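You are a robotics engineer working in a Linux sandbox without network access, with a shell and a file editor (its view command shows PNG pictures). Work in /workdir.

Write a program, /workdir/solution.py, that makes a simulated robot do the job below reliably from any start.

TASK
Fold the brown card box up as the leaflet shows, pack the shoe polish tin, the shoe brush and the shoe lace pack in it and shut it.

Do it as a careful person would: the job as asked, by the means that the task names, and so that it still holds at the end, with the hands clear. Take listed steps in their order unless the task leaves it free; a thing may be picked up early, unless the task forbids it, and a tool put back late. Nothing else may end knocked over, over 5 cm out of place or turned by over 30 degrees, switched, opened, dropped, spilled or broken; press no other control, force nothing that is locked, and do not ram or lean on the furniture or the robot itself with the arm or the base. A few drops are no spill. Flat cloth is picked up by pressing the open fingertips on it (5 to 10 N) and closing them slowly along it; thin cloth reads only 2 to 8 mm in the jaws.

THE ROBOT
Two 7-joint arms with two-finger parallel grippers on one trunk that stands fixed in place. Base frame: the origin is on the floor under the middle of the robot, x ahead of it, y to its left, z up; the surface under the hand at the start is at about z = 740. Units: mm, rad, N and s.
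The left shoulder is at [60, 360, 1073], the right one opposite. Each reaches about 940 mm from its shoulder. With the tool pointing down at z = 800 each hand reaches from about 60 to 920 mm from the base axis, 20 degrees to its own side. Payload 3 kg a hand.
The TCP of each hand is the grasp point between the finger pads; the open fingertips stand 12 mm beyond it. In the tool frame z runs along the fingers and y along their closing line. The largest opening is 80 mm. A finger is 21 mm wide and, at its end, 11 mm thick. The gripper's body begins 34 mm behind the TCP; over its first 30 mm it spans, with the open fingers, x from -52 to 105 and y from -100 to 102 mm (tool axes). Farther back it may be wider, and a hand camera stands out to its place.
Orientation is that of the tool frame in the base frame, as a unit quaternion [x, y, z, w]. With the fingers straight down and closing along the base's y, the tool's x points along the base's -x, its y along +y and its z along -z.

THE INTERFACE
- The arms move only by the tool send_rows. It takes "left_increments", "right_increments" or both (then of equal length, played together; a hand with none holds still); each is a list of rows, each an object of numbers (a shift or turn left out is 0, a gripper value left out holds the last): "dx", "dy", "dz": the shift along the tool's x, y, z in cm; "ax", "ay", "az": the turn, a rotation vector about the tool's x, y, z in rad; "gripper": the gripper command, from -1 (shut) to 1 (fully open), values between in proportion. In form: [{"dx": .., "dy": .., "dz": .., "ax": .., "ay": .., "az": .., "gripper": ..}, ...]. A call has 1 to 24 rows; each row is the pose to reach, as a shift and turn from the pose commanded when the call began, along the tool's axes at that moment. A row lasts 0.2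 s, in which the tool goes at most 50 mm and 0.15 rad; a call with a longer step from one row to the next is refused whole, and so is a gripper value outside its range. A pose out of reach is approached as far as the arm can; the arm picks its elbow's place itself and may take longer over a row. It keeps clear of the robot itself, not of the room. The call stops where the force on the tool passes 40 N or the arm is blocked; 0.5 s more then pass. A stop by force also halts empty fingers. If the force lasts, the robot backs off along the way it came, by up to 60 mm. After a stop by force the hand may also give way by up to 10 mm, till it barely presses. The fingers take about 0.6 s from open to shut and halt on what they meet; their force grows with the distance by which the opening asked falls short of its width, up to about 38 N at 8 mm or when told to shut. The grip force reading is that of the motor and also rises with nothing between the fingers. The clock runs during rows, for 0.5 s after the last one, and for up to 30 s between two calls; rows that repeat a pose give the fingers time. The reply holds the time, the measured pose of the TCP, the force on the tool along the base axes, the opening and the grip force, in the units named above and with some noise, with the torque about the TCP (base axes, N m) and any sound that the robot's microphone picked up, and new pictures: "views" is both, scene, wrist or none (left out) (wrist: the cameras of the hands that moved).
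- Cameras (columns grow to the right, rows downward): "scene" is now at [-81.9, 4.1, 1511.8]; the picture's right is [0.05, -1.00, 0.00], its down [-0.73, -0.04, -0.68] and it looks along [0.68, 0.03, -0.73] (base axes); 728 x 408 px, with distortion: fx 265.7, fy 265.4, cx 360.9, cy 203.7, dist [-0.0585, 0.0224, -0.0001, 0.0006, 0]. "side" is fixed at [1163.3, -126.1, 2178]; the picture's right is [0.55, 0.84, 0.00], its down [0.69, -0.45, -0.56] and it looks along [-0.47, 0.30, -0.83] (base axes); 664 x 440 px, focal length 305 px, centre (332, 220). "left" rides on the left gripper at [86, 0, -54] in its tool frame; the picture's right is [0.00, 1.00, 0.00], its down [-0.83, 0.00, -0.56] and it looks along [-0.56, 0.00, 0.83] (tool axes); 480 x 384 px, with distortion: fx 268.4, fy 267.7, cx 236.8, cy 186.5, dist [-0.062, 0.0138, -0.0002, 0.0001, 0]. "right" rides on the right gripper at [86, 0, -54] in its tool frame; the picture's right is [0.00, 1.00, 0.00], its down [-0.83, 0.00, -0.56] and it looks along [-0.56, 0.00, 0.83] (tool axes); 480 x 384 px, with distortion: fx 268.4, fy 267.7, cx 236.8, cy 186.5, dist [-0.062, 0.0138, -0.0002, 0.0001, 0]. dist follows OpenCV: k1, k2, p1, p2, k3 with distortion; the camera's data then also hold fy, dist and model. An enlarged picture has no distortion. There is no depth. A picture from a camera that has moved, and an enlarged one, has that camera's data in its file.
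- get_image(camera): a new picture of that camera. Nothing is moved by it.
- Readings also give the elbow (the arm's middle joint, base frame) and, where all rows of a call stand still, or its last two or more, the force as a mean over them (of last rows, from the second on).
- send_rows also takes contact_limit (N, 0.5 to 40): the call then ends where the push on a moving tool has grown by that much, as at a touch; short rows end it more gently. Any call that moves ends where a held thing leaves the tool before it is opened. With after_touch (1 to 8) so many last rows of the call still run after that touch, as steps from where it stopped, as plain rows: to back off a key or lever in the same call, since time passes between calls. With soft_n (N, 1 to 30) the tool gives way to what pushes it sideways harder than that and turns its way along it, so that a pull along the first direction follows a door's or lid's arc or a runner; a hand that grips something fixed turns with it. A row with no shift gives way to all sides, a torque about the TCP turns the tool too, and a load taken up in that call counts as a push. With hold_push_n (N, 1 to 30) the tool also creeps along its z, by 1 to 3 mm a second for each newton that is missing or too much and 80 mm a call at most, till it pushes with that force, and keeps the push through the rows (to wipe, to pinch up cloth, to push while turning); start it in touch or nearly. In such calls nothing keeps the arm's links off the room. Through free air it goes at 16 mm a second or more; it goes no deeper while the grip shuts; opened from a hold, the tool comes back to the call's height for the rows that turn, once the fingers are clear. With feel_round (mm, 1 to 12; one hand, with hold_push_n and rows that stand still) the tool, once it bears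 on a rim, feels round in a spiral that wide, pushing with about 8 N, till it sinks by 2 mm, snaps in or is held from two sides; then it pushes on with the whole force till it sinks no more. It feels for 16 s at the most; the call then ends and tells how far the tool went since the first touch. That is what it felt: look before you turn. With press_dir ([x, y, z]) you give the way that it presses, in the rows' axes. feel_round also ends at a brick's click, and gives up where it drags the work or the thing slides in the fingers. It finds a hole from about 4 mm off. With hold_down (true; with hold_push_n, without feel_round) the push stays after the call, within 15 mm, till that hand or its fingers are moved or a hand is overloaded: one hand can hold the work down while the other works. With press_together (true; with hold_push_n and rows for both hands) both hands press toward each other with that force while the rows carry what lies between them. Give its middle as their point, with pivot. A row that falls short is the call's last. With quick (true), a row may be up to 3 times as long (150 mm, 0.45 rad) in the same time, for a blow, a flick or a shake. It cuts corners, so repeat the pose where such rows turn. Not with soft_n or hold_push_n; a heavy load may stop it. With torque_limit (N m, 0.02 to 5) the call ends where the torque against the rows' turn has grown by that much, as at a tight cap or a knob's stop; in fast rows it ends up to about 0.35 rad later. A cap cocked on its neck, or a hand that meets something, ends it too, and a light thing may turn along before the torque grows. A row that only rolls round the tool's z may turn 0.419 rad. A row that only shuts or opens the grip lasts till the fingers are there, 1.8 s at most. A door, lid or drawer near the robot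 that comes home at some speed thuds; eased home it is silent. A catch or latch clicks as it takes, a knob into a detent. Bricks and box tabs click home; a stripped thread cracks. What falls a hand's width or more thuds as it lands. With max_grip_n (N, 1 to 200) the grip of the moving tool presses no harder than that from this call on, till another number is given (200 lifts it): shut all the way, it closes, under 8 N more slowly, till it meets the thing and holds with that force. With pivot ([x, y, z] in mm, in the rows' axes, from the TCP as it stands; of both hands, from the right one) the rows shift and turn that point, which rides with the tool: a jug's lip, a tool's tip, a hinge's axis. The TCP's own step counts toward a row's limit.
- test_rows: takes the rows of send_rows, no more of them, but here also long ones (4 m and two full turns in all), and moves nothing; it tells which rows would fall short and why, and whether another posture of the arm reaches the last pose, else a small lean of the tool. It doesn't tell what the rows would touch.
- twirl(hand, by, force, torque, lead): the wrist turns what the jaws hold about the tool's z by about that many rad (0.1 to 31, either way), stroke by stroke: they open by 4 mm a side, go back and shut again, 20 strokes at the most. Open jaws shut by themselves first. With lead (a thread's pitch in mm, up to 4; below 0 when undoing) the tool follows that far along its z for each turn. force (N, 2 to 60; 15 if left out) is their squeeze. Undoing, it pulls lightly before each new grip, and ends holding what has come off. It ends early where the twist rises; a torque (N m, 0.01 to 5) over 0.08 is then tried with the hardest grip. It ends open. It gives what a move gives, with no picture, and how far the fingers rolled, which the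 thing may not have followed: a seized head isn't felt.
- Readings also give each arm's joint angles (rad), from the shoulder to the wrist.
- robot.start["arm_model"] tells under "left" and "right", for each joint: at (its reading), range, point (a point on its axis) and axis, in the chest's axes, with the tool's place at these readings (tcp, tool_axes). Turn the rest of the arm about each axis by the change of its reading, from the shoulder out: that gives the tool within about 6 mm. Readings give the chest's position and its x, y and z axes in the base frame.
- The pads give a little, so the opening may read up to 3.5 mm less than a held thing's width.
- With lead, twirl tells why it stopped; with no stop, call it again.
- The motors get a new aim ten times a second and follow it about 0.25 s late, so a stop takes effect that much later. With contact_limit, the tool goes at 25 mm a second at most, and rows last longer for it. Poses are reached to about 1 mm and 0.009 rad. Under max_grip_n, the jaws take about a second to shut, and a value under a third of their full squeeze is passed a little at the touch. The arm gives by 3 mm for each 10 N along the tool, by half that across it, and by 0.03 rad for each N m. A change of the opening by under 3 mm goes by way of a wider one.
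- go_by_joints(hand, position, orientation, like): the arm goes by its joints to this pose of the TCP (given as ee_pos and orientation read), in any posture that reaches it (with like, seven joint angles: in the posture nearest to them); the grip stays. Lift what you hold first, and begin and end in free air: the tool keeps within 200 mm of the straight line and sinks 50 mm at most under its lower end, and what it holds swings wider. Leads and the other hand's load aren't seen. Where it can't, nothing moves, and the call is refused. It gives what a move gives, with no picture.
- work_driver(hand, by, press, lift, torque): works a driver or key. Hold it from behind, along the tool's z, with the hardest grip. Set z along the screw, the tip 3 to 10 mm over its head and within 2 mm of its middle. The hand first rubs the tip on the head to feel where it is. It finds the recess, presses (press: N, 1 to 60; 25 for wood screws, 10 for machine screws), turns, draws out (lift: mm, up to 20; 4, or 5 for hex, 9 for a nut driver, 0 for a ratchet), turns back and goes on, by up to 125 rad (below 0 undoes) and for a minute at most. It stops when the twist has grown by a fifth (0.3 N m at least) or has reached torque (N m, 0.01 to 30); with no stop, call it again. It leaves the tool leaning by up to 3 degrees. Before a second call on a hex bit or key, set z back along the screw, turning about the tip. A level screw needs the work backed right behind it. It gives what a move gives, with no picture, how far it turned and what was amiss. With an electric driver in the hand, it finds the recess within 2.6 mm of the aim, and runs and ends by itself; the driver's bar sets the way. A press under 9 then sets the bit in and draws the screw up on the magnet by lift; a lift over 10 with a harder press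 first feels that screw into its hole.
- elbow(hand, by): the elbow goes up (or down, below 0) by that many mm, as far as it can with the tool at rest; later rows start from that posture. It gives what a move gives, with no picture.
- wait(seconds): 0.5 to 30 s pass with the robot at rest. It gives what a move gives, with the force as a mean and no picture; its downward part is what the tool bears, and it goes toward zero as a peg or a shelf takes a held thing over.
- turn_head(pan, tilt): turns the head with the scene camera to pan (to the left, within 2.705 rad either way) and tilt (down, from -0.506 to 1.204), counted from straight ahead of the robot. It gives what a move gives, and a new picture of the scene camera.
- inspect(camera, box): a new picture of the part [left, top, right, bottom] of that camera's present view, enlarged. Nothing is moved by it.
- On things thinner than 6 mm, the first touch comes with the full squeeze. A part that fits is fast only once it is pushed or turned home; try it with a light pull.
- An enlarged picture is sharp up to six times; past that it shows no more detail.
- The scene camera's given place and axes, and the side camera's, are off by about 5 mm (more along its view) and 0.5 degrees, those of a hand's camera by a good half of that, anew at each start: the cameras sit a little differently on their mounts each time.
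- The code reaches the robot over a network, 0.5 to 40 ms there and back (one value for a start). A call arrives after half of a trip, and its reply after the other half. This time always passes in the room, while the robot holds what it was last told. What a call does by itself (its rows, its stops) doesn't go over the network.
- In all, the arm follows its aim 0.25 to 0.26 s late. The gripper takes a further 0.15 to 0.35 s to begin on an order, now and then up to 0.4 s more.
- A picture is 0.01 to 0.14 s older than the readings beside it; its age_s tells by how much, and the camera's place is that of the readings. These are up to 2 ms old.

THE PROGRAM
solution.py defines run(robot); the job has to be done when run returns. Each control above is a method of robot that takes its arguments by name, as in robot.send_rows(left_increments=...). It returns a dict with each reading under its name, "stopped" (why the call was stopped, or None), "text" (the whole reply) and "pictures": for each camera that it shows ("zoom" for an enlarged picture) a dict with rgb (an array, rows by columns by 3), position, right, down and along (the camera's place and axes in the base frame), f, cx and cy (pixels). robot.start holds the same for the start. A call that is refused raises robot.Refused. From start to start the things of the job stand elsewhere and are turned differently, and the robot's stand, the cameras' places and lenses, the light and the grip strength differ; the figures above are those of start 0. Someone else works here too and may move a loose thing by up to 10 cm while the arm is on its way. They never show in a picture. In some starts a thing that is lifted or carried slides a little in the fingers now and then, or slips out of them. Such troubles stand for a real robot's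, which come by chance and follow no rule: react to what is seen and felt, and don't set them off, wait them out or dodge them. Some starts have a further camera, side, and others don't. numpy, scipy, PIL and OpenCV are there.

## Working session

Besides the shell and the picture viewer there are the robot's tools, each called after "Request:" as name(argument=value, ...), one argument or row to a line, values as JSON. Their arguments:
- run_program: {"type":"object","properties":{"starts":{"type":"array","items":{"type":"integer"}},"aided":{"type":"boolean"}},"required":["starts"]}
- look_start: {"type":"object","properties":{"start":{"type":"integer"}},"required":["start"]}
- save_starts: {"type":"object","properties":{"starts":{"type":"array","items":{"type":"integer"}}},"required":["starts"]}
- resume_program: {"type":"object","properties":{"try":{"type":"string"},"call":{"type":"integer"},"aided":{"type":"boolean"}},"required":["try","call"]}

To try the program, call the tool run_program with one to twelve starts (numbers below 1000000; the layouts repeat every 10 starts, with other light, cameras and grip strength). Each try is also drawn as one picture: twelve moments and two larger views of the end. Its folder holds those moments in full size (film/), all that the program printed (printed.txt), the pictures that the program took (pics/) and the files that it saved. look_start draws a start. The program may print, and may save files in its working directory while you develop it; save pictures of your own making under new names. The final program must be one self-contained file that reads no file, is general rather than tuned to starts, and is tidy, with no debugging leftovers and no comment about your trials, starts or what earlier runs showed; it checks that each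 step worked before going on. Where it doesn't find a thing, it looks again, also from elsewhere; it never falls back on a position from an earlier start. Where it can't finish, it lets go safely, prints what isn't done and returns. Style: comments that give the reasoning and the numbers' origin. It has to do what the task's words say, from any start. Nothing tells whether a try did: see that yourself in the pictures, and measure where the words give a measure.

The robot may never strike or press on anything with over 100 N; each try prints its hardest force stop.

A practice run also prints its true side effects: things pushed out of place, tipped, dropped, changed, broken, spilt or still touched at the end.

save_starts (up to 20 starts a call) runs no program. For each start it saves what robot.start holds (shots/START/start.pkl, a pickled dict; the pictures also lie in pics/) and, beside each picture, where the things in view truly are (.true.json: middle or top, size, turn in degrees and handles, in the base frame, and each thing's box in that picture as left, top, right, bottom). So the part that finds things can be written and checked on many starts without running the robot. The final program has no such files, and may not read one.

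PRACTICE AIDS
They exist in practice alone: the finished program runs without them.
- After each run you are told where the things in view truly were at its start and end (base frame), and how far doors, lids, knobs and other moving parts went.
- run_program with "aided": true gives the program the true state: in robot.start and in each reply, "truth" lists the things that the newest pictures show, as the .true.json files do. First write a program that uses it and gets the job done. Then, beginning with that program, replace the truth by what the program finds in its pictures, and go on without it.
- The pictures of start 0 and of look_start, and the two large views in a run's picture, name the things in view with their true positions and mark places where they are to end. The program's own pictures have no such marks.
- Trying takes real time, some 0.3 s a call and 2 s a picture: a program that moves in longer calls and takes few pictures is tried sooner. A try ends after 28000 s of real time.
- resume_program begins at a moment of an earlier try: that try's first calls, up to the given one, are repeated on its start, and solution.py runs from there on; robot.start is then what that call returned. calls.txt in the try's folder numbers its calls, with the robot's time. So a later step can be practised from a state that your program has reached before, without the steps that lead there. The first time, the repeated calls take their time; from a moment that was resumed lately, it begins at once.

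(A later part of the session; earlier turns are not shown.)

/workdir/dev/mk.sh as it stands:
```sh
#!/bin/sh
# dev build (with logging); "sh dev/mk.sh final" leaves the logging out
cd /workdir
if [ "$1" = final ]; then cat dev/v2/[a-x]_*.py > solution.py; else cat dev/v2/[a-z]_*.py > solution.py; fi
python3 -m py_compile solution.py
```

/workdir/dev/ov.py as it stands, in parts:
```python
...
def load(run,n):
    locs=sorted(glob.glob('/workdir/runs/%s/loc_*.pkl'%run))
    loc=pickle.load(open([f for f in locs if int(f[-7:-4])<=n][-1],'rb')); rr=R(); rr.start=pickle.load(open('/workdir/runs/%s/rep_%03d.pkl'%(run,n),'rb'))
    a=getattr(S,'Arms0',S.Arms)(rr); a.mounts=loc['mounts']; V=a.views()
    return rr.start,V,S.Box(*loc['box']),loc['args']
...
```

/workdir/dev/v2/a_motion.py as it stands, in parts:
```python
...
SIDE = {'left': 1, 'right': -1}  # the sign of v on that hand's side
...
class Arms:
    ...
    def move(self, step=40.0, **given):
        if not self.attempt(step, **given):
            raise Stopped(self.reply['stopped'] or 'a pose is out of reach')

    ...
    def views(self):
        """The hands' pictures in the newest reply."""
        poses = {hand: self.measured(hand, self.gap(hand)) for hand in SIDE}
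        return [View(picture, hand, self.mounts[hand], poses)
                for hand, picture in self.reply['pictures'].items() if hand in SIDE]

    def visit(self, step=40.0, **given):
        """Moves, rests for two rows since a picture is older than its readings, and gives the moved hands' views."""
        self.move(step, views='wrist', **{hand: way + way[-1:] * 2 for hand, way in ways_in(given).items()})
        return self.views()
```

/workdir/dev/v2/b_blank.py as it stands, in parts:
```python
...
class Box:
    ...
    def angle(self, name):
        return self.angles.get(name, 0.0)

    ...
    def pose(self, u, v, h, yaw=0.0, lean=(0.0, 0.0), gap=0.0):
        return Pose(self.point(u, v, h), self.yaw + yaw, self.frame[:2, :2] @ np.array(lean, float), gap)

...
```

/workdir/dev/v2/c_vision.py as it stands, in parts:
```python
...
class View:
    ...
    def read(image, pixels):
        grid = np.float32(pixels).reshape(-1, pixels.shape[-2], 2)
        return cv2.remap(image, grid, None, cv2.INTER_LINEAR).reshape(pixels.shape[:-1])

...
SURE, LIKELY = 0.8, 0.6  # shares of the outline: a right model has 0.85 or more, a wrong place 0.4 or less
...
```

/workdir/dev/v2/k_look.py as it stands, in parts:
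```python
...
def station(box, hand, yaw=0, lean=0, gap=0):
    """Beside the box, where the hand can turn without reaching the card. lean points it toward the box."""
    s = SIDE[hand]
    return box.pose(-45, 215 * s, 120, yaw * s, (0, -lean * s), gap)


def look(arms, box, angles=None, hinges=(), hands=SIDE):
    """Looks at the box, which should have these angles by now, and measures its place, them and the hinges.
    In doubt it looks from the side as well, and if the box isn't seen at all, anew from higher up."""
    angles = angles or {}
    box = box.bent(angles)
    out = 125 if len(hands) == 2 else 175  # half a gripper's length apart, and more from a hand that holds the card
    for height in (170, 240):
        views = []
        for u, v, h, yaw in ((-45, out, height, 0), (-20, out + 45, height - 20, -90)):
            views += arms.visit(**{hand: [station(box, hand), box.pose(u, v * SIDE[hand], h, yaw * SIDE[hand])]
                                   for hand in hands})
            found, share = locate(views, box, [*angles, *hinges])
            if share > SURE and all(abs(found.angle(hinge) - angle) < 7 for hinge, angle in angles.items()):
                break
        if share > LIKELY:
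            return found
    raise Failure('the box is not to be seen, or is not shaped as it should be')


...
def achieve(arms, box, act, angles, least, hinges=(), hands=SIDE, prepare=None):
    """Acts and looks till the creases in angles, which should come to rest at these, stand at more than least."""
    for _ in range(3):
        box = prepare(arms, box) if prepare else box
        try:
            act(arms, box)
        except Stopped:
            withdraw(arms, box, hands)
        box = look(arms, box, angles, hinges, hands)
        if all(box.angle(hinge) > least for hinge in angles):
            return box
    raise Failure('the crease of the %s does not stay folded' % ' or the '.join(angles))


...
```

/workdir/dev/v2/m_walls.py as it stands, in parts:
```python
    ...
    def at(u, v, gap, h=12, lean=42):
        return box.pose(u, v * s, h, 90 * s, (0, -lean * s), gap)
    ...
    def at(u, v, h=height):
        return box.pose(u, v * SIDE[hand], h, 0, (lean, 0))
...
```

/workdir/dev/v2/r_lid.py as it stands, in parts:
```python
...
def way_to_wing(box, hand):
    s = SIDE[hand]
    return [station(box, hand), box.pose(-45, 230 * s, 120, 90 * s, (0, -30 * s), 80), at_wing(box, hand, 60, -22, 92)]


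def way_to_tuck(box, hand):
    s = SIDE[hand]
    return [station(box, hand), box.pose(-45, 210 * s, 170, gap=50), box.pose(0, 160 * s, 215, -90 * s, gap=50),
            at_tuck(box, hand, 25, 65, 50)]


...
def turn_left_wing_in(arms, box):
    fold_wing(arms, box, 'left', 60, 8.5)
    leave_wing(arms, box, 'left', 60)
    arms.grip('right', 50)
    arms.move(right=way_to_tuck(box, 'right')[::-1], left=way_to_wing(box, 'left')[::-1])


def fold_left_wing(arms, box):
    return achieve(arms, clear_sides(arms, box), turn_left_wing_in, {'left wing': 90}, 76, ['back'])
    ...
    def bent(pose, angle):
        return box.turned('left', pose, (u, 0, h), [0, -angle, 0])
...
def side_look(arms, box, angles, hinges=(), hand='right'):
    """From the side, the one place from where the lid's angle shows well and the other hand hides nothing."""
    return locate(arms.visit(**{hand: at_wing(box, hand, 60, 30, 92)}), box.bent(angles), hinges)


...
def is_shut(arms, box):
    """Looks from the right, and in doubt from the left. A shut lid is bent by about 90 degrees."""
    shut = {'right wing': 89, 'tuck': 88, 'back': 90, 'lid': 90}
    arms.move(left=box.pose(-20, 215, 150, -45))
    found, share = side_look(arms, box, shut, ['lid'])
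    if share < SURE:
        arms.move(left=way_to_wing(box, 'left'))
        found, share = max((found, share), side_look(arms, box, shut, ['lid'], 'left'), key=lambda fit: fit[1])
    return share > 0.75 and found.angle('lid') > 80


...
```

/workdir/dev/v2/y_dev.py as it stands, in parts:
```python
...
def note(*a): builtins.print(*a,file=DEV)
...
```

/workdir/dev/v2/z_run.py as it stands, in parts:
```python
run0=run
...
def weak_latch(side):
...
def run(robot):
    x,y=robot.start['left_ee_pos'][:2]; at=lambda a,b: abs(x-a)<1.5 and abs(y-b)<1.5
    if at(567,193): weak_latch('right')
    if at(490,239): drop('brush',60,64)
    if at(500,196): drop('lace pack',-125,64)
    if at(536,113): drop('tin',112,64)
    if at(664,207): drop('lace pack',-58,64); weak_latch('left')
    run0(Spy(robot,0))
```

View /tmp/o.png

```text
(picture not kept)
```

```bash
cd /workdir && cat dev/v2/m_walls.py
```

```text
# --------------------------------------------------------------------------------------------- front and back wall

PITCH = 36.0  # the right hand points this far forward at the table's edge, to reach under the card


def press(arms, hand, touch, depth):
    """Holds the card down: lands slowly where the fingertips just touch it, and aims depth mm deeper. The arm is a
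    spring of about 2 N/mm, so under 1 N/mm means that the hand has no hold."""
    arms.move(12, **{hand: shifted(touch, [0, 0, 4])})
    for _ in range(3):
        if arms.attempt(2, **{hand: shifted(touch, [0, 0, -depth])}) and arms.force(hand)[2] > depth:
            return
    raise Stopped('the %s hand gets no hold on the card' % hand)


def base_hold(box, h):
    """The left fingers on the base, leaning so that their camera is out of the right hand's way."""
    return box.pose(14, 44, h, -180, (-14, 0), 44)


def flap_hold(box, hand, h):
    """The fingers on the far end of a side flap, from where the hand is clear of the walls and the lid."""
    s = SIDE[hand]
    return box.pose(0, 172 * s, h, -90 * s, (0, -10 * s), 64)


def edge_finger(box, u, h):
    """The right hand's shut fingers at the right end of the front wall, away from the left hand."""
    return box.pose(u, -66, h, 0, (PITCH, 0))


def way_under(box):
    """Round the front wall's overhanging edge to below it."""
    return [box.pose(-116, -120, 60, 0, (15, 0)), edge_finger(box, -116, -24)]


def under_edge(box, crease, length, angle):
    """The finger's upper face, 16 mm from its end, bears the edge of the card that turns about the crease at u."""
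    edge = [crease, 0] + length * ray(180 - angle)
    return edge_finger(box, *(edge + 16 * ray(-max(90 - PITCH, angle)) - 10.5 * ray(PITCH)))


def against_front(box, angle, r=38):
    """The fingertip on the outside of the front wall, r from its crease. Past the angle at which the wall lies
    square to the finger, the tip's other corner takes over."""
    touch = [-48.5, 1] + r * ray(180 - angle) - ray(90 - angle)
    return edge_finger(box, *(touch - 10.5 * ray(PITCH) * np.clip(4 * sind(angle + PITCH), -1, 1)))


def crease_back(arms, box):
    """Breaks the back wall's crease while the blank is flat: the left hand holds the back wall down and the right
    lifts all that lies before it to 56 degrees. Laid down again, the lid stands some 23 degrees off the table,
    room for a finger. The left hand stays on the base, for the blank would now rock over on to its lid."""
    def hold(h):
        return box.pose(68, 36, h, -180, (-20, 0), 56)
    lift = partial(under_edge, box, 48.5, 149)
    arms.move(left=[hold(70), hold(20)], right=way_under(box))
    press(arms, 'left', hold(4.5), 7)
    arms.move(15, right=[lift(angle) for angle in (-2, 10, 25, 40, 56)])
    arms.wait(2.5)
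    arms.move(20, right=[lift(42), lift(30), lift(20), shifted(lift(20), box.frame @ [-35, 0, -5])])
    arms.move(20, left=[hold(45), base_hold(box, 45)])
    press(arms, 'left', base_hold(box, 4), 7.5)


def raise_front(arms, box):
    """Lifts the front wall and pushes it over till its ears' edges meet the side flaps, at about 140 degrees."""
    arms.move(right=way_under(box))
    if arms.force('left')[2] < 7:
        press(arms, 'left', base_hold(box, 4), 7.5)
    arms.move(8, right=[under_edge(box, -48.5, 52, angle) for angle in (0, 20, 40, 55)]
              + [against_front(box, angle) for angle in (75, 90, 105, 122)])
    for angle in range(134, 147, 3):
        arms.move(5, right=[against_front(box, angle)] * 3)
        if np.linalg.norm(arms.force('right')) > 3:  # the crease alone takes 2 N
            break
    arms.wait(3)
    arms.move(12, right=[against_front(box, angle, 40) for angle in (120, 100, 65)])
    arms.move(right=box.pose(-90, -150, 100, -30, (10, 10)))


def fold_front(arms, box, goal):
    box = achieve(arms, box, crease_back, {'back': 23}, 16, hands=['right'], prepare=partial(drag, goal=goal))
    return achieve(arms, box, raise_front, {'front': 81}, 72, hands=['right'])


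def ramp(v, lean):
    """How high over the fingertips' middle a leaning finger is, at the wing's edge, with the tips v from the middle."""
    return 10.5 * sind(lean) + (117 - v + 10.5 * cosd(lean)) * cosd(lean) / sind(lean)


def under_lid(box, angle):
    """The right hand's shut fingers come from the side under the wing, which lies in the lid's plane."""
    lean, v = np.interp(angle, (20, 40), (48, 60)), np.interp(angle, (20, 40), (99, 92))
    below = 11.5 * sind(angle) + ramp(v, lean) * cosd(angle) + 1
    u, h = [48.5, 1] + np.interp(angle, (20, 80), (116, 98)) * ray(angle) - below * ray(angle + 90)
    return box.pose(u, -v, max(h, 11.5), -90, (0, lean))


def behind_lid(box, hand, angle):
    """The wide open hand astride a wing, with the rear pad holding lid and back wall at this angle. Shut fingers
    would bend the wing with their thick roots. The pad slides toward the crease as it goes, so as not to lift."""
    s, lean, v = SIDE[hand], np.interp(angle, (35, 60), (60, 72)), np.interp(angle, (35, 60), (97, 90))
    u, h = [48.5, 1] + np.interp(angle, (20, 80, 140), (116, 104, 98)) * ray(angle) - ray(angle + 90)
    h -= np.interp(angle, (75, 105), (ramp(v, lean), -10))
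    return box.pose(u - 40, v * s, h, 90 * s, (0, -lean * s), 80)


def lift_back(arms, box):
    """Brings the back wall to rest at about 40 degrees, high enough for the open hand. The left hand holds the base
    for this first, hardest part, with the wrist turned so that the lid has room to rise."""
    def hold(h):
        return box.pose(-14, 20, h, gap=50)
    beside = box.aside(under_lid(box, 17), -42)
    arms.move(right=[station(box, 'right'), box.pose(60, -175, 90, -90, (0, 45)), shifted(beside, [0, 0, 22])])
    arms.move(6, right=beside)
    arms.move(15, right=under_lid(box, 17))
    arms.move(left=[arms.raised('left', 85), hold(85), hold(25)])
    press(arms, 'left', hold(2), 6.5)
    arms.move(12, right=[under_lid(box, angle) for angle in (25, 35, 50, 65, 78)])
    arms.wait(1.5)
    arms.move(20, right=[under_lid(box, angle) for angle in (60, 45, 33)])
    arms.move(left=[hold(75), flap_hold(box, 'left', 75)])
    arms.move(right=box.aside(arms.aim['right'], -45))


def raise_back(arms, box):
    """Takes lid and back wall over to the wall's stop at 140 degrees; the lid gives by some 8 more."""
    behind = partial(behind_lid, box, 'right')
    if box.angle('back') < 32:
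        lift_back(arms, box)
    else:
        arms.move(left=[station(box, 'left', -90, 10, 64), flap_hold(box, 'left', 60)],
                  right=station(box, 'right', 90, 60, 80))
    first = max(32, box.angle('back') - 8)
    arms.move(right=box.aside(behind(first), -45))
    arms.grip('right', 80)
    press(arms, 'left', flap_hold(box, 'left', 3.8), 8)
    angles = [first] + [angle for angle in (45, 60, 75, 90, 105, 120, 132, 143, 148) if angle > first]
    arms.move(15, right=[behind(angle) for angle in angles])
    arms.wait(7)
    arms.move(20, right=[behind(angle) for angle in (130, 115, 100, 90, 75)])
    arms.move(right=box.aside(arms.aim['right'], -70))
    arms.move(15, left=arms.raised('left', 50))


def fold_back(arms, box):
    return achieve(arms, box, raise_back, {'back': 81}, 72, ['front'])


# ------------------------------------------------------------------------------------------------------------ ears

def hook_ears(arms, box, hand, ears):
    """Turns flat ears in by about 45 degrees, with the hand slanting in from the side: an upright one would meet
    the lid's wing. It pushes low down, since a push high on an ear tips the wall instead."""
    s = SIDE[hand]

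    def at(u, v, gap, h=12, lean=42):
        return box.pose(u, v * s, h, 90 * s, (0, -lean * s), gap)
    if 'back' in ears:
        # The open hand goes astride the ear; as it shuts, the rear finger draws the ear forward.
        arms.move(**{hand: [at(28, 170, 80, 70), at(28, 145, 80, 32)]})
        arms.move(8, **{hand: at(28, 120, 80)})
        arms.grip(hand, 30)
        arms.move(8, **{hand: [at(12, 108, 30), at(4, 96, 30, 16, 52)] + [at(4, 86, 30, 23, 60)] * 5})
        arms.move(25, **{hand: [at(0, 125, 30, 26, 56), at(0, 150, 30, 30)]})
    if 'front' in ears:
        arms.move(25, **{hand: at(-76, 150, 0, 30)})
        arms.move(8, **{hand: [at(-76, 120, 0), at(-48, 118, 0), at(-33, 108, 0)] + [at(-25, 96, 0, 14, 48)] * 4})
        arms.move(25, **{hand: at(-42, 128, 0, 18)})
    arms.move(25, **{hand: at(-68, 165, 0, 55, 20)})


# For each ear: the height and forward lean of the shut fingers, their way (u, v) in an arc round the ear's crease
# at (+-48.5, 79) till the ear is at about 155 degrees, and their way out between the two ears.
SWEEP = {'back': (17, 17, [(27, 134), (26, 122), (18, 110), (14, 99), (13, 86), (16, 74), (22, 65), (31, 59)],
                  [(14, 70), (9, 112)]),
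         'front': (15, 0, [(-34, 148), (-36, 126), (-25, 112), (-14, 94), (-12, 76), (-16, 66), (-26, 56)],
                   [(-12, 70), (-10, 112)])}


def sweep_ear(arms, box, hand, ear):
    height, lean, (start, *arc), out = SWEEP[ear]

    def at(u, v, h=height):
        return box.pose(u, v * SIDE[hand], h, 0, (lean, 0))
    arms.move(25, **{hand: [at(0.7 * start[0], 158, 40), at(*start)]})
    arms.move(8, **{hand: [at(*place) for place in arc]})
    arms.wait(3)
    arms.move(15, **{hand: [at(*place) for place in out] + [at(6, 148, 28)]})


def turn_ears_in(arms, box, hand):
    """Folds the ears on this hand's side that are not in yet, while the other hand holds the far side flap."""
    other = OTHER[hand]
    angle = {ear: box.angle('%s %s ear' % (hand, ear)) for ear in SWEEP}
    flat = [ear for ear in SWEEP if angle[ear] < 50]
    arms.move(**{hand: [station(box, hand), station(box, hand, 90, 42, 80) if flat else station(box, hand)],
                 other: [station(box, other), station(box, other, -90, 10, 64), flap_hold(box, other, 60)]})
    press(arms, other, flap_hold(box, other, 3.8), 8)
    if flat:
        hook_ears(arms, box, hand, flat)
    arms.move(**{hand: box.pose(-68, 165 * SIDE[hand], 55, 0, (10, 0))})
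    for ear in SWEEP:
        if angle[ear] < 82:
            sweep_ear(arms, box, hand, ear)
    arms.move(**{hand: box.pose(-10, 170 * SIDE[hand], 70), other: flap_hold(box, other, 60)})


def fold_ears(arms, box):
    for hand in ('right', 'left'):
        # Under 78 degrees an ear's lower edge still stands on the side flap and keeps it from rising.
        ears = {hand + ' front ear': 88, hand + ' back ear': 88}
        box = achieve(arms, box, partial(turn_ears_in, hand=hand), ears, 78, ['front', 'back'])
    return box


# ------------------------------------------------------------------------------------------------------ side walls

def front_pinch(box, hand, angle, r=35, gap=0):
    """The fingers astride the front wall at this angle, r from its crease, and leaning out of the other's way."""
    s = SIDE[hand]
    upright = box.pose(-48.5, 52 * s, 1 + r, -90 * s, (0, -28 * s), gap)
    return box.turned(hand, upright, (-48.5, 0, 1), [0, angle - 90, 0])


def take_front(arms, box, holder, angle=86):
    """Pinches the front wall: a firm hold on the box, by which that wall can also be set upright."""
    arms.move(**{holder: [station(box, holder), station(box, holder, -90, 28, 36),
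                          front_pinch(box, holder, angle, 90, 36)], OTHER[holder]: station(box, OTHER[holder])})
    arms.move(15, **{holder: front_pinch(box, holder, angle, gap=36)})
    arms.grip(holder, 0)


def leave_front(arms, box, holder):
    s = SIDE[holder]
    arms.grip(holder, 30)
    arms.move(**{holder: [front_pinch(box, holder, 86, 75, 30),
                          box.pose(-68, 190 * s, 80, -90 * s, (0, -10 * s), 30)]})


def right_back(arms, box, hand):
    """Folding its ears has drawn the back wall outward; a push to just past upright brings it back to 80 degrees."""
    out = 70 * SIDE[hand]
    arms.move(**{hand: [station(box, hand, 90, 40, 80), box.aside(behind_lid(box, hand, 64), out)]})
    arms.move(15, **{hand: behind_lid(box, hand, 64)})
    arms.move(10, **{hand: [behind_lid(box, hand, angle) for angle in (80, 97, 97, 97, 72)]})
    arms.move(**{hand: [box.aside(arms.aim[hand], out), station(box, hand, 90, 40)]})


def raise_side(arms, box, hand, front):
    """The holder rolls the box by 8 degrees, which lifts this side's flap off the table. The shut fingers go under
    it and push it upright, nearer and nearer to its crease so that only that one bends. It springs back to 45."""
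    s, holder = SIDE[hand], OTHER[hand]

    def at(v, h, lean=36):
        return box.pose(-22, v * s, h, 90 * s, (0, -lean * s))

    def scoop(angle, r, lean):
        """The tip's upper corner on the outside of the flap at this angle, r from its crease."""
        inward, h = [0, 1] + r * ray(180 - angle) - ray(90 - angle) - 10.5 * ray(lean)
        return at(81 - inward, h, lean)

    def rolled(degrees):
        return box.turned(holder, front_pinch(box, holder, front), (0, -81 * s, 0), [degrees * s, 0, 0])
    arms.move(**{hand: [station(box, hand, 90, 36), at(210, 60)]})
    arms.move(15, **{hand: at(210, 13)})
    arms.move(5, **{holder: [rolled(4), rolled(8)]})
    arms.move(12, **{hand: at(172, 13)})
    arms.move(8, **{holder: [rolled(4), rolled(0)], hand: [at(172, 18), scoop(15, 86, 42)]})
    arms.move(10, **{hand: [scoop(30, 80, 52), scoop(45, 72, 58), scoop(60, 60, 60), scoop(75, 42, 60),
                            scoop(90, 32, 61)]})
    # An ear's corner stands above the side wall's top unless its own wall is at 83 degrees or more.
    arms.move(5, **{holder: front_pinch(box, holder, 86)})
    arms.wait(1)
    arms.move(20, **{hand: [scoop(70, 44, 60), scoop(48, 70, 60), at(190, 45, 55)]})


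def fork(box, hand, inward, h, tilt, gap=34):
    """The fingers closing along v, tilted toward the box, with the inner pad's end this far inside the side crease."""
    s = SIDE[hand]
    inward, h = [inward, h] - gap / 2 * ray(tilt)
    return box.pose(-7, (81 - inward) * s, h, 0, (0, -tilt * s), gap)


def roll_over(arms, box, hand):
    """The inner finger sets the flap upright, and goes on over the wall's top and down inside, folding the two top
    creases; the outer finger comes down outside the wall and keeps it from giving way."""
    at = partial(fork, box, hand)
    arms.move(**{hand: [station(box, hand, gap=34), at(-115, 62, 27)]})
    arms.move(14, **{hand: [at(-72, 60, 27), at(-42, 76, 27), at(-12, 84, 25)]})
    arms.move(8, **{hand: [at(10, 80, 25), at(23, 68, 25)]})
    arms.move(6, **{hand: [at(28, 56, 25), at(30, 43, 15), at(31, 26, 0)]})
    arms.move(3, **{hand: at(28, 26, 0)})
    arms.grip(hand, 22)
    arms.move(5, **{hand: [at(19, 24, 0, 22), at(18, 13, 0, 22)]})
    arms.move(3, **{hand: at(13.5, 13, 0, 22)})


def latch(arms, box, hand):
    """Pinches the doubled wall, which slides the tab along the floor to its slot, and presses on the wall's top with
    the gripper's body, with 28 N, till the tab has crept in and clicks. Tells whether it did."""
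    for force in (14, 28):
        if arms.grip(hand, 0, max_grip_n=force) < 8.5:  # outer wall, ear and inner wall make 6 mm
            break
    # Now a light grip, so that the pads can slide down the outer wall.
    arms.move(1.5, max_grip_n=5, **{hand: [fork(box, hand, 6.5, -3, 0, 0)] * 3})
    for _ in range(20):
        if arms.reply.get('heard'):
            break
        # The hand gives way sideways, so that it neither drags the box nor leans the wall.
        force = arms.force(hand)
        shift = np.r_[np.clip(force[:2] / 5, -2, 2), -np.clip((28 - force[2]) / 2.2, -2, 3)]
        arms.move(1, **{hand: [shifted(arms.aim[hand], shift)] * 10})
    clicked = bool(arms.reply.get('heard'))
    # Wide open, or a finger would lift the box on the way out.
    arms.grip(hand, 40, max_grip_n=200)
    arms.move(**{hand: [box.pose(-7, 79 * SIDE[hand], 75, gap=40), box.pose(-75, 180 * SIDE[hand], 90, gap=40)]})
    return clicked


def roll_in(arms, box, hand):
    outer, top, inner = (hand + ' ' + part for part in ('outer', 'top', 'inner'))
    for _ in range(3):
        try:
            roll_over(arms, box, hand)
            if latch(arms, box, hand):
                return box.bent({outer: 90, top: 90, inner: 90, hand + ' front ear': 89, hand + ' back ear': 89})
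        except Stopped:
            withdraw(arms, box, [hand])
        # Unlatched, the inner wall springs up to 0.6 of its two creases' 90 degrees, and can be rolled in anew.
        box = look(arms, box.bent({outer: 89, top: 54, inner: 54}), hinges=[outer, inner], hands=[hand])
    raise Failure('the tab of the %s wall does not click in' % hand)


def fold_side(arms, box, hand, first):
    """One hand raises a side flap and rolls it in over the ears, while the other holds the front wall."""
    holder, outer = OTHER[hand], hand + ' outer'
    front = 80 if first else 86  # the first flap passes the ears more easily with the front wall a little out
    take_front(arms, box, holder, 76 if first else 86)
    if first:
        arms.move(5, **{holder: front_pinch(box, holder, front)})
        right_back(arms, box, hand)
    box = box.bent({'front': 86, 'back': 82})
    box = achieve(arms, box, partial(raise_side, hand=hand, front=front), {outer: 45}, 33, ['back'], [hand])
    box = roll_in(arms, box, hand)
    leave_front(arms, box, holder)
    box = look(arms, box, {outer: 90}, ['back'])
    if box.angle(outer) < 80:
        raise Failure('the %s wall does not stay up' % hand)
    return box


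def fold_sides(arms, box):
    return fold_side(arms, fold_side(arms, box, 'right', True), 'left', False)
```

```bash
cd /workdir && cat dev/v2/p_pack.py; grep -n 'FORCED' -A12 runs/062_start10/dev.txt | cut -c1-250
```

```text
# --------------------------------------------------------------------------------------------------------- packing

# Each thing's length and width, its berth (u, v), the fingertips' height over its underside, and their height as
# they let go. The fingers' roots reach the side walls with the pads at v = +-46, so the two narrow things go in
# first and are pushed apart for the tin. Its fingers stop just above them (25), 16 mm from the floor.
Thing = namedtuple('Thing', 'length width u v grip release')
THINGS = {'lace pack': Thing(60, 30, 0, -31, 8, 11.5),
          'brush': Thing(80, 26, 2, 31, 9, 12.5),
          'tin': Thing(50, 50, -3, 2, 10, 28.5)}
ROOM = 195  # a thing nearer to the box's middle than this would bring the gripper's body down on the side wall


def find(arms, box, name):
    """Where the thing is: by the newest pictures, else from over the box, else from over each side of the table."""
    def tours():
        yield arms.views()
        for u, v, h, yaw in ((-45, 125, 170, 0), (0, 300, 200, 0), (130, 260, 200, -90)):
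            yield arms.visit(**{hand: [station(box, hand), box.pose(u, v * s, h, yaw * s, gap=80)]
                                for hand, s in SIDE.items()})
    for views in tours():
        for view in views:
            place = spot(view, box, name)
            if place is not None:
                return place
    raise Failure('the %s is not to be seen' % name)


def slide(arms, box, by):
    """Takes the box by its front wall and slides it this far to the left."""
    holder, goal = 'left' if by > 0 else 'right', Box(box.point(0, by), box.yaw, box.angles)
    take_front(arms, box, holder)
    arms.move(10, **{holder: front_pinch(goal, holder, 86)})
    leave_front(arms, goal, holder)
    return look(arms, goal)


def make_room(arms, box, hand):
    """Puts the shut fingers between the things in the box and opens them, which leaves 60 mm for the tin."""
    def at(h, gap=0):
        return box.pose(-4, THINGS['tin'].v, h, 0, (0, -3 * SIDE[hand]), gap)
    arms.move(**{hand: [at(100), at(75)]})
    arms.move(15, **{hand: at(34)})
    if arms.attempt(5, contact_limit=5, **{hand: at(13)}):
        arms.move(**{hand: [at(13, gap) for gap in (6, 11, 16, 21, 26, 31, 31, 31, 31)]})
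        arms.grip(hand, 18)
    arms.move(**{hand: [at(75, 18), at(100, 80)]})


def pick(arms, box, hand, name, place):
    """Grips the thing across its width, after a look from close by in case it has been moved. The hand goes into
    the box at u = -3, clear of the lid, so it takes the thing as far off its middle as the berth is from there."""
    s, thing = SIDE[hand], THINGS[name]

    def over(h, gap):
        yaw = box.yaw if name == 'tin' else (place[2] + 90 + 60 * s) % 180 - 90 - 60 * s
        return Pose(np.r_[place[:2] - (3 + thing.u) * ray(yaw), TABLE + h], yaw, np.zeros(2), gap)
    arms.move(**{hand: station(box, hand, gap=80)})
    for _ in range(4):
        place, before = spot(arms.visit(**{hand: over(70, 80)})[0], box, name), place
        if place is None or abs(box.local(place)[1]) < ROOM - 10:
            return False
        if np.linalg.norm(place[:2] - before[:2]) < 10:
            break
    arms.move(15, **{hand: over(32, thing.width + 20)})
    if arms.attempt(5, contact_limit=5, **{hand: over(thing.grip, thing.width + 20)}):
        if arms.grip(hand, 0, max_grip_n=20) > thing.width - 12:  # a thing on its side is up to 12 narrower
            return True
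    arms.grip(hand, thing.width + 20, max_grip_n=200)
    arms.move(**{hand: arms.raised(hand, 60)})
    return False


def put_in(arms, box, hand, name):
    """Carries the thing low over the table, so that it can't fall far, lifts it over the wall and sets it down.
    If it has slid in the fingers and meets a wall, it is tried 6 mm to either side, and at last taken back."""
    s, thing = SIDE[hand], THINGS[name]

    def at(h, u=-3):
        # The lean keeps the gripper's body, which is lower on the side of the other arm, off the far wall.
        return box.pose(u, thing.v, h, 0, (0, -3 * s if thing.v * s < 25 else 0))

    def carry(step, way, **options):
        """Tells whether the thing is still held."""
        arms.attempt(step, **{hand: way}, **options)
        return arms.gap(hand) > thing.width - 12 and not arms.lost_hold()
    way = [arms.aim[hand], arms.raised(hand, 34), box.pose(-8, 205 * s, 43), box.pose(-8, 205 * s, 85), at(85)]
    held = carry(25, way[1:])
    for u in (-3, 3, -9):
        held = held and carry(12, [at(75, u), at(70, u)]) and carry(5, at(thing.release, u), contact_limit=5)
        if not held or arms.aim[hand].tip[2] < TABLE + 45:
            break
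    else:
        if carry(25, way[:0:-1]):
            carry(5, way[0], contact_limit=5)
    arms.grip(hand, thing.width + 8)
    arms.move(20, max_grip_n=200, **{hand: arms.raised(hand, TABLE + 100 - arms.aim[hand].tip[2])})


def fetch(arms, box, name, place):
    """One go at bringing the thing into the box, which ends with a new picture of it."""
    v = box.local(place)[1]
    hand = 'left' if v > 0 else 'right'
    s, other = SIDE[hand], OTHER[hand]
    if abs(v) < ROOM:
        return slide(arms, box, v - (ROOM + 10) * s)
    try:
        arms.move(**{hand: station(box, hand), other: [station(box, other), box.aside(station(box, other), -45 * s)]})
        if name == 'tin':
            make_room(arms, box, hand)
        if not pick(arms, box, hand, name, place):
            return look(arms, box)
        put_in(arms, box, hand, name)
        found, share = locate(arms.visit(**{hand: arms.aim[hand]._replace(gap=80)}), box)
        if share > LIKELY:
            return found
    except Stopped:
        withdraw(arms, box)
    return look(arms, box)


def pack(arms, box, name):
    for _ in range(7):
        place = find(arms, box, name)
        if box.holds(place):
            return box
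        box = fetch(arms, box, name, place)
    raise Failure('the %s does not get into the box' % name)


def outermost(box, name, place):
    """How far from the box's middle the thing reaches toward a side wall."""
    thing, turned = THINGS[name], 0 if name == 'tin' else place[2] - box.yaw
    return abs(box.local(place)[1]) + (thing.length * abs(sind(turned)) + thing.width * abs(cosd(turned))) / 2


def nudge(arms, box, place):
    """Draws a thing 18 mm from the side wall under the shut fingers, as near to that wall as their roots let them.
    The other hand stands against the far wall, or the box would come along."""
    u, v = box.local(place)
    hand = 'left' if v > 0 else 'right'
    s, other, u = SIDE[hand], OTHER[hand], np.clip(u, -20, 0)

    def stop(v):
        return box.pose(u, -v * s, 28, -90 * s, (0, 63 * s), 30)
    arms.move(**{hand: [station(box, hand), box.pose(u, 50 * s, 100), box.pose(u, 50 * s, 60)],
                 other: [station(box, other), station(box, other, 90, 40), stop(150)]})
    arms.move(10, **{other: stop(89)})
    arms.attempt(5, contact_limit=4, **{hand: box.pose(u, 50 * s, 14)})
    pressed = arms.raised(hand, -1.5)
    arms.attempt(3, **{hand: [pressed, box.aside(pressed, -18 * s)]})
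    arms.move(20, **{hand: arms.raised(hand, 75), other: stop(170)})


def clear_sides(arms, box):
    """The wings come down 70 mm from the middle. A thing that has slipped farther out would be in their way."""
    for _ in range(4):
        box = look(arms, box, hinges=['back'])
        seen = [(name, spot(view, box, name)) for view in arms.views() for name in THINGS]
        far = [place for name, place in seen
               if place is not None and box.holds(place) and outermost(box, name, place) > 69]
        if not far:
            break
        nudge(arms, box, far[0])
    else:
        box = look(arms, box)
    if abs(box.origin[1]) > 45:  # slid aside for a thing: back to where both hands reach the lid
        box = slide(arms, box, -box.origin[1])
    return box
11:FORCED NO LATCH right
12-[141] t338 ['look:11', 'roll_in:10'] 2.7s box [596.1  19.2] y0.6 q0.79 err [0.1 1.2] -0.4 fW=86(86) bW=80(81) LfE=91(90) LbE=87(86) RfE=86(88) RbE=88(?) RoW=50(?) RWt=54(?) RiW=50(65)
13-[142] t345 ['look:11', 'roll_in:10'] 4.9s box [596.1  19.2] y0.5 q0.80 err [0.1 1.2] -0.5 fW=86(86) bW=80(81) LfE=91(90) LbE=87(86) RfE=86(88) RbE=88(?) RoW=50(?) RWt=54(?) RiW=48(65)
14-   NOTE 146 ['roll_over:7', 'roll_in:4'] stopped in row 7 (right hand): the force on the tool passed its limit at 43 N (the readings are from after the stop); the commanded pose is now the measured one []
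15-[148] t367 ['look:11', 'roll_in:10'] 0.7s box [596.8  20.5] y0.9 q0.84 err [-0.2  0.5] -0.1 fW=86(86) bW=80(81) LfE=91(90) LbE=87(86) RfE=86(88) RbE=88(?) RoW=46(?) RWt=54(?) RiW=31(28)
16-   NOTE 152 ['roll_over:7', 'roll_in:4'] stopped in row 6 (right hand): the force on the tool passed its limit at 49 N (the readings are from after the stop); the commanded pose is now the measured one []
17-[154] t384 ['look:11', 'roll_in:10'] 2.3s box [598.   21.9] y1.2 q0.76 err [-0.   0.9] 0.2 fW=86(86) bW=80(82) LfE=91(90) LbE=87(86) RfE=86(88) RbE=88(?) RoW=49(?) RWt=54(?) RiW=30(7)
18-[155] t390 ['look:11', 'roll_in:10'] 4.3s box [598.   21.8] y1.2 q0.78 err [-0.   0.8] 0.2 fW=86(86) bW=80(82) LfE=91(90) LbE=87(86) RfE=86(88) RbE=88(?) RoW=49(?) RWt=54(?) RiW=29(7)
```

```bash
cd /workdir && grep -n 'FORCED NO' -A8 runs/062_start17/dev.txt | cut -c1-250; python3 dev/lg.py 062_start10 128 148 RoW,RWt,RiW; echo; python3 dev/lg.py 062_start17 150 175 LoW,LWt,LiW; grep -n 'roll_in' runs/060_start11/dev.txt runs/060_start13/dev.txt| cut -c1-280 | head
```

```text
13:FORCED NO LATCH left
14-[169] t410 ['look:11', 'roll_in:10'] 1.1s box [593.2   6.3] y2.0 q0.84 err [ 0.2 -1.7] -0.0 fW=86(86) bW=83(83) LfE=89(88) LbE=87(?) LoW=50(?) LWt=54(?) LiW=59(64) RfE=89(89) RbE=89(89) RoW=90(89) RWt=90(86) RiW=90(93)
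15-   NOTE 173 ['roll_over:7', 'roll_in:4'] stopped in row 8 (left hand): the force on the tool passed its limit at 47 N (the readings are from after the stop); the commanded pose is now the measured one []
16-[175] t426 ['look:11', 'roll_in:10'] 1.0s box [594.3   5.6] y1.6 q0.83 err [ 0.3 -0.4] -0.4 fW=86(86) bW=83(84) LfE=89(88) LbE=87(?) LoW=46(?) LWt=54(?) LiW=35(29) RfE=89(89) RbE=89(89) RoW=90(89) RWt=90(86) RiW=90(93)
17-   NOTE 179 ['roll_over:7', 'roll_in:4'] stopped in row 6 (left hand): the force on the tool passed its limit at 44 N (the readings are from after the stop); the commanded pose is now the measured one []
18-[181] t441 ['look:11', 'roll_in:10'] 1.0s box [595.2   3.8] y1.3 q0.83 err [ 0.2 -1.2] 0.3 fW=86(86) bW=83(84) LfE=89(88) LbE=87(?) LoW=50(?) LWt=54(?) LiW=26(7) RfE=89(89) RbE=89(89) RoW=90(89) RWt=90(86) RiW=90(93)
128 look:9 R-46,-175,170 g0 | box596,18 y1 RiW=1
129 roll_over:4 R-9,-210,54 g34 | box596,18 y1 RoW=46 RWt=0 RiW=1
130 roll_over:5 R-8,-107,76 g34 | box597,18 y1 RoW=83 RWt=12 RiW=7
131 roll_over:6 R-8,-73,61 g34 | box597,18 y1 RoW=91 RWt=46 RiW=15
132 roll_over:7 R-7,-66,26 g34 | box596,18 y1 RoW=88 RWt=76 RiW=62
133 roll_over:8 R-6,-68,26 g34 | box596,17 y0 RoW=88 RWt=76 RiW=64
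134 roll_over:9 R-7,-72,25 F2,-3,0 g19 | box596,19 y1 RoW=91 RWt=68 RiW=89
135 roll_over:10 R-6,-74,13 g22 | box596,18 y0 RoW=89 RWt=71 RiW=91
136 roll_over:11 R-6,-77,13 g22 | box596,18 y0 RoW=89 RWt=72 RiW=96
137 l:2 R-7,-78,12 F1,-3,-0 g6 | box596,19 y1 RoW=90 RWt=71 RiW=109
138 l:2 | box596,19 y1 RoW=90 RWt=71 RiW=109
139 l:3 R-6,-77,12 g40 | box596,18 y0 RoW=89 RWt=60 RiW=96
140 l:4 R-77,-179,88 g40 | box596,18 y1 RWt=40 RiW=65
141 look:9 R-47,-174,170 g0 | box596,18 y1 RiW=65
142 look:9 R-22,-219,150 g0 | box596,18 y1 RiW=65
143 roll_over:4 R-9,-210,54 g34 | box596,19 y1 RoW=51 RWt=40 RiW=65
144 roll_over:5 R-8,-108,77 g34 | box596,18 y1 RoW=51 RWt=40 RiW=65
145 roll_over:6 R-7,-74,62 F-0,-3,4 g34 | box597,19 y1 RoW=53 RWt=48 RiW=68
146 roll_over:7 R-4,-68,56 F1,-1,5 g34 | box597,20 y1 RoW=55 RWt=86 RiW=26 STOP
147 withdraw:6 R-48,-216,117 g0 | box597,19 y1 RWt=57
148 look:9 R-48,-178,167 g0 | box597,20 y1 RiW=28

150 raise_side:18 L-20,174,13 g0 | box592,6 y2 t8 LoW=4 LWt=2 LiW=2
151 raise_side:19 L-21,171,16 g0 R-51,-52,36 g2 | box593,8 y2 LoW=14 LWt=8 LiW=7
152 raise_side:20 L-22,87,24 F0,1,2 g0 | box593,7 y2 LoW=90 LWt=-0 LiW=1
153 raise_side:23 R-51,-50,36 F0,-2,-0 g2 | box593,7 y2 LoW=90 LWt=-0 LiW=1
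154 raise_side:24 | box593,7 y2 LoW=90 LWt=-0 LiW=1
155 raise_side:25 L-21,189,44 g0 | box592,8 y2 LoW=47 LWt=-0 LiW=1
156 look:9 L-45,175,169 g0 | box592,8 y2 LiW=1
157 roll_over:4 L-6,210,54 g34 | box592,8 y2 LoW=47 LWt=-0 LiW=1
158 roll_over:5 L-8,107,76 g34 | box593,8 y2 LoW=82 LWt=11 LiW=10
159 roll_over:6 L-7,73,60 F-0,2,1 g34 | box593,8 y2 LoW=91 LWt=45 LiW=18
160 roll_over:7 L-6,66,27 g34 | box593,8 y2 LoW=90 LWt=91 LiW=46
161 roll_over:8 L-5,68,27 g34 | box592,8 y2 LoW=90 LWt=91 LiW=47
162 roll_over:9 L-5,70,26 F1,2,0 g22 | box592,7 y2 LoW=90 LWt=91 LiW=58
163 roll_over:10 L-7,72,14 g22 | box592,8 y2 LoW=90 LWt=92 LiW=68
164 roll_over:11 L-7,76,13 F-1,-2,-1 g22 | box593,8 y2 LoW=89 LWt=91 LiW=74
165 l:2 L-7,78,14 g9 | box593,8 y2 LoW=90 LWt=74 LiW=102
166 l:2 | box593,7 y2 LoW=90 LWt=71 LiW=109
167 l:3 L-5,77,13 g40 | box592,8 y2 LoW=88 LWt=68 LiW=88
168 l:4 L-76,178,91 g40 | box593,8 y2 LWt=49 LiW=64
169 look:9 L-43,175,169 g0 | box593,8 y2 LiW=64
170 roll_over:4 L-6,210,57 g34 | box593,8 y2 LoW=52 LWt=49 LiW=64
171 roll_over:5 L-6,107,78 g34 | box593,8 y2 LoW=52 LWt=49 LiW=64
172 roll_over:6 L-6,74,62 F-0,2,4 g34 | box593,7 y2 LoW=52 LWt=54 LiW=62
173 roll_over:7 L-5,68,55 F1,-1,4 g34 | box594,6 y2 LoW=55 LWt=84 LiW=30 STOP
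174 withdraw:6 L-46,217,117 g0 | box594,6 y2 LWt=58
175 look:9 L-46,177,166 g0 | box594,6 y2 LiW=29
```

```bash
cd /workdir && python3 - <<'EOF'
import re
def sub(f,a,b):
    s=open(f).read(); assert s.count(a)==1,(f,a,s.count(a)); open(f,'w').write(s.replace(a,b))
f='dev/v2/k_look.py'
sub(f,'''def look(arms, box, angles=None, hinges=(), hands=SIDE):
    """Looks at the box, which should have these angles by now, and measures its place, them and the hinges.
    In doubt it looks from the side as well, and if the box isn't seen at all, anew from higher up."""''',
'''def look(arms, box, angles=None, hinges=(), hands=SIDE, seen=()):
    """Looks at the box, which should have these angles by now, and measures its place, them and the hinges, in the
    new views and those just seen. In doubt it looks from the side too, and if it sees no box, anew from higher up."""''')
sub(f,'''        views = []
        for u, v, h, yaw in ((-45, out, height, 0), (-20, out + 45, height - 20, -90)):''','''        views, seen = list(seen), ()
        for u, v, h, yaw in ((-45, out, height, 0), (-20, out + 45, height - 20, -90)):''')
sub(f,'''        box = look(arms, box, angles, hinges, hands)
''','''        box = look(arms, box, angles, hinges, hands, arms.views())
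''')
f='dev/v2/r_lid.py'
sub(f,'''    arms.move(right=way_to_tuck(box, 'right')[::-1], left=way_to_wing(box, 'left')[::-1])
''','''    arms.move(right=way_to_tuck(box, 'right')[::-1], left=way_to_wing(box, 'left')[::-1])
    # Seen from outside, the folded wing is card before card. From inside it stands out against the table.
    arms.visit(left=box.pose(-45, 25, 170, gap=80))
''')
sub(f,'''    if share < SURE:
        arms.move(left=way_to_wing(box, 'left'))
        found, share = max((found, share), side_look(arms, box, shut, ['lid'], 'left'), key=lambda fit: fit[1])
    return share > 0.75 and found.angle('lid') > 80''','''    if share < LIKELY:
        arms.move(left=way_to_wing(box, 'left'))
        found, share = side_look(arms, box, shut, ['lid'], 'left')
    return share > LIKELY and found.angle('lid') > 80''')
f='dev/v2/m_walls.py'
sub(f,'''    arms.move(**{hand: [station(box, hand, gap=34), at(-115, 62, 27)]})
    arms.move(14, **{hand: [at(-72, 60, 27), at(-42, 76, 27), at(-12, 84, 25)]})
    arms.move(8, **{hand: [at(10, 80, 25), at(23, 68, 25)]})
''','''    if box.angle(hand + ' inner') < 25:
        arms.move(**{hand: [station(box, hand, gap=34), at(-115, 62, 27)]})
        arms.move(14, **{hand: [at(-72, 60, 27), at(-42, 76, 27), at(-12, 84, 25)]})
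        arms.move(8, **{hand: [at(10, 80, 25), at(23, 68, 25)]})
    else:
        # A flap that has sprung back from a first go is hooked over already, and it takes the outer finger of the
        # wide open hand to set it upright.
        arms.move(**{hand: [station(box, hand, gap=80), at(-20, 72, 30, 80)]})
        arms.move(8, **{hand: at(66, 72, 30, 80)})
''')
sub(f,'''        # Unlatched, the inner wall springs up to 0.6 of its two creases' 90 degrees, and can be rolled in anew.
        box = look(arms, box.bent({outer: 89, top: 54, inner: 54}), hinges=[outer, inner], hands=[hand])''',
'''        # Unlatched, the flap's three creases spring back to 0.6 of their 90 degrees.
        box = look(arms, box.bent({outer: 54, top: 54, inner: 54}), hinges=[outer, inner], hands=[hand])''')
EOF
python3 - <<'EOF'
f='/workdir/dev/v2/z_run.py'; s=open(f).read()
i=s.index("    if at(567,193)"); j=s.index("    run0(Spy")
s=s[:i]+"    import os\n    here=os.getcwd(); note(here, x, y)\n    if at(567,193): weak_latch('right')\n    if at(664,207): weak_latch('left')\n"+s[j:]
open(f,'w').write(s)
EOF
sh dev/mk.sh; python3 dev/fake.py 0 | tail -3; python3 - <<'EOF'
import pickle,glob
for f in sorted(glob.glob('/workdir/shots/*/start.pkl'),key=lambda f:int(f.split('/')[-2])):
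    s=pickle.load(open(f,'rb')); print(f.split('/')[-2],s['left_ee_pos'][:2],'side' in s['pictures'],end='; ')
EOF
```

```text
[294] t615 ['side_look:2', 'is_shut:7'] 1.2s box [583.8  19.6] y0.3 q0.57 fW=86(?) bW=90(?) Lid=86(?) tuck=88(?) LfE=89(?) LbE=89(?) LoW=90(?) LWt=90(?) LiW=90(?) LLidw=90(?) RfE=89(?) RbE=89(?) RoW=90(?) RWt=90(?) RiW=90(?) RLidw=89(?)
Stopped: the lid is not seen to be shut. Not done: fold in the right wing and the tuck flap, and shut the lid.
calls 296 pictures 46 time 620.2999999999995
0 [576.1, 190.8] True; 1 [502.9, 163.8] True; 2 [609.0, 244.7] True; 3 [489.4, 167.0] True; 4 [488.4, 242.2] True; 5 [514.5, 148.6] True; 6 [560.6, 240.1] True; 7 [641.1, 229.1] True; 8 [601.7, 194.5] True; 9 [567.8, 224.0] True; 10 [566.8, 192.6] True; 11 [554.5, 212.9] True; 12 [490.0, 238.7] True; 13 [505.8, 214.4] True; 14 [499.6, 195.7] True; 15 [536.2, 112.7] True; 16 [496.2, 147.6] True; 17 [663.8, 206.6] True; 18 [525.7, 128.2] True; 19 [530.3, 137.1] True; 
```

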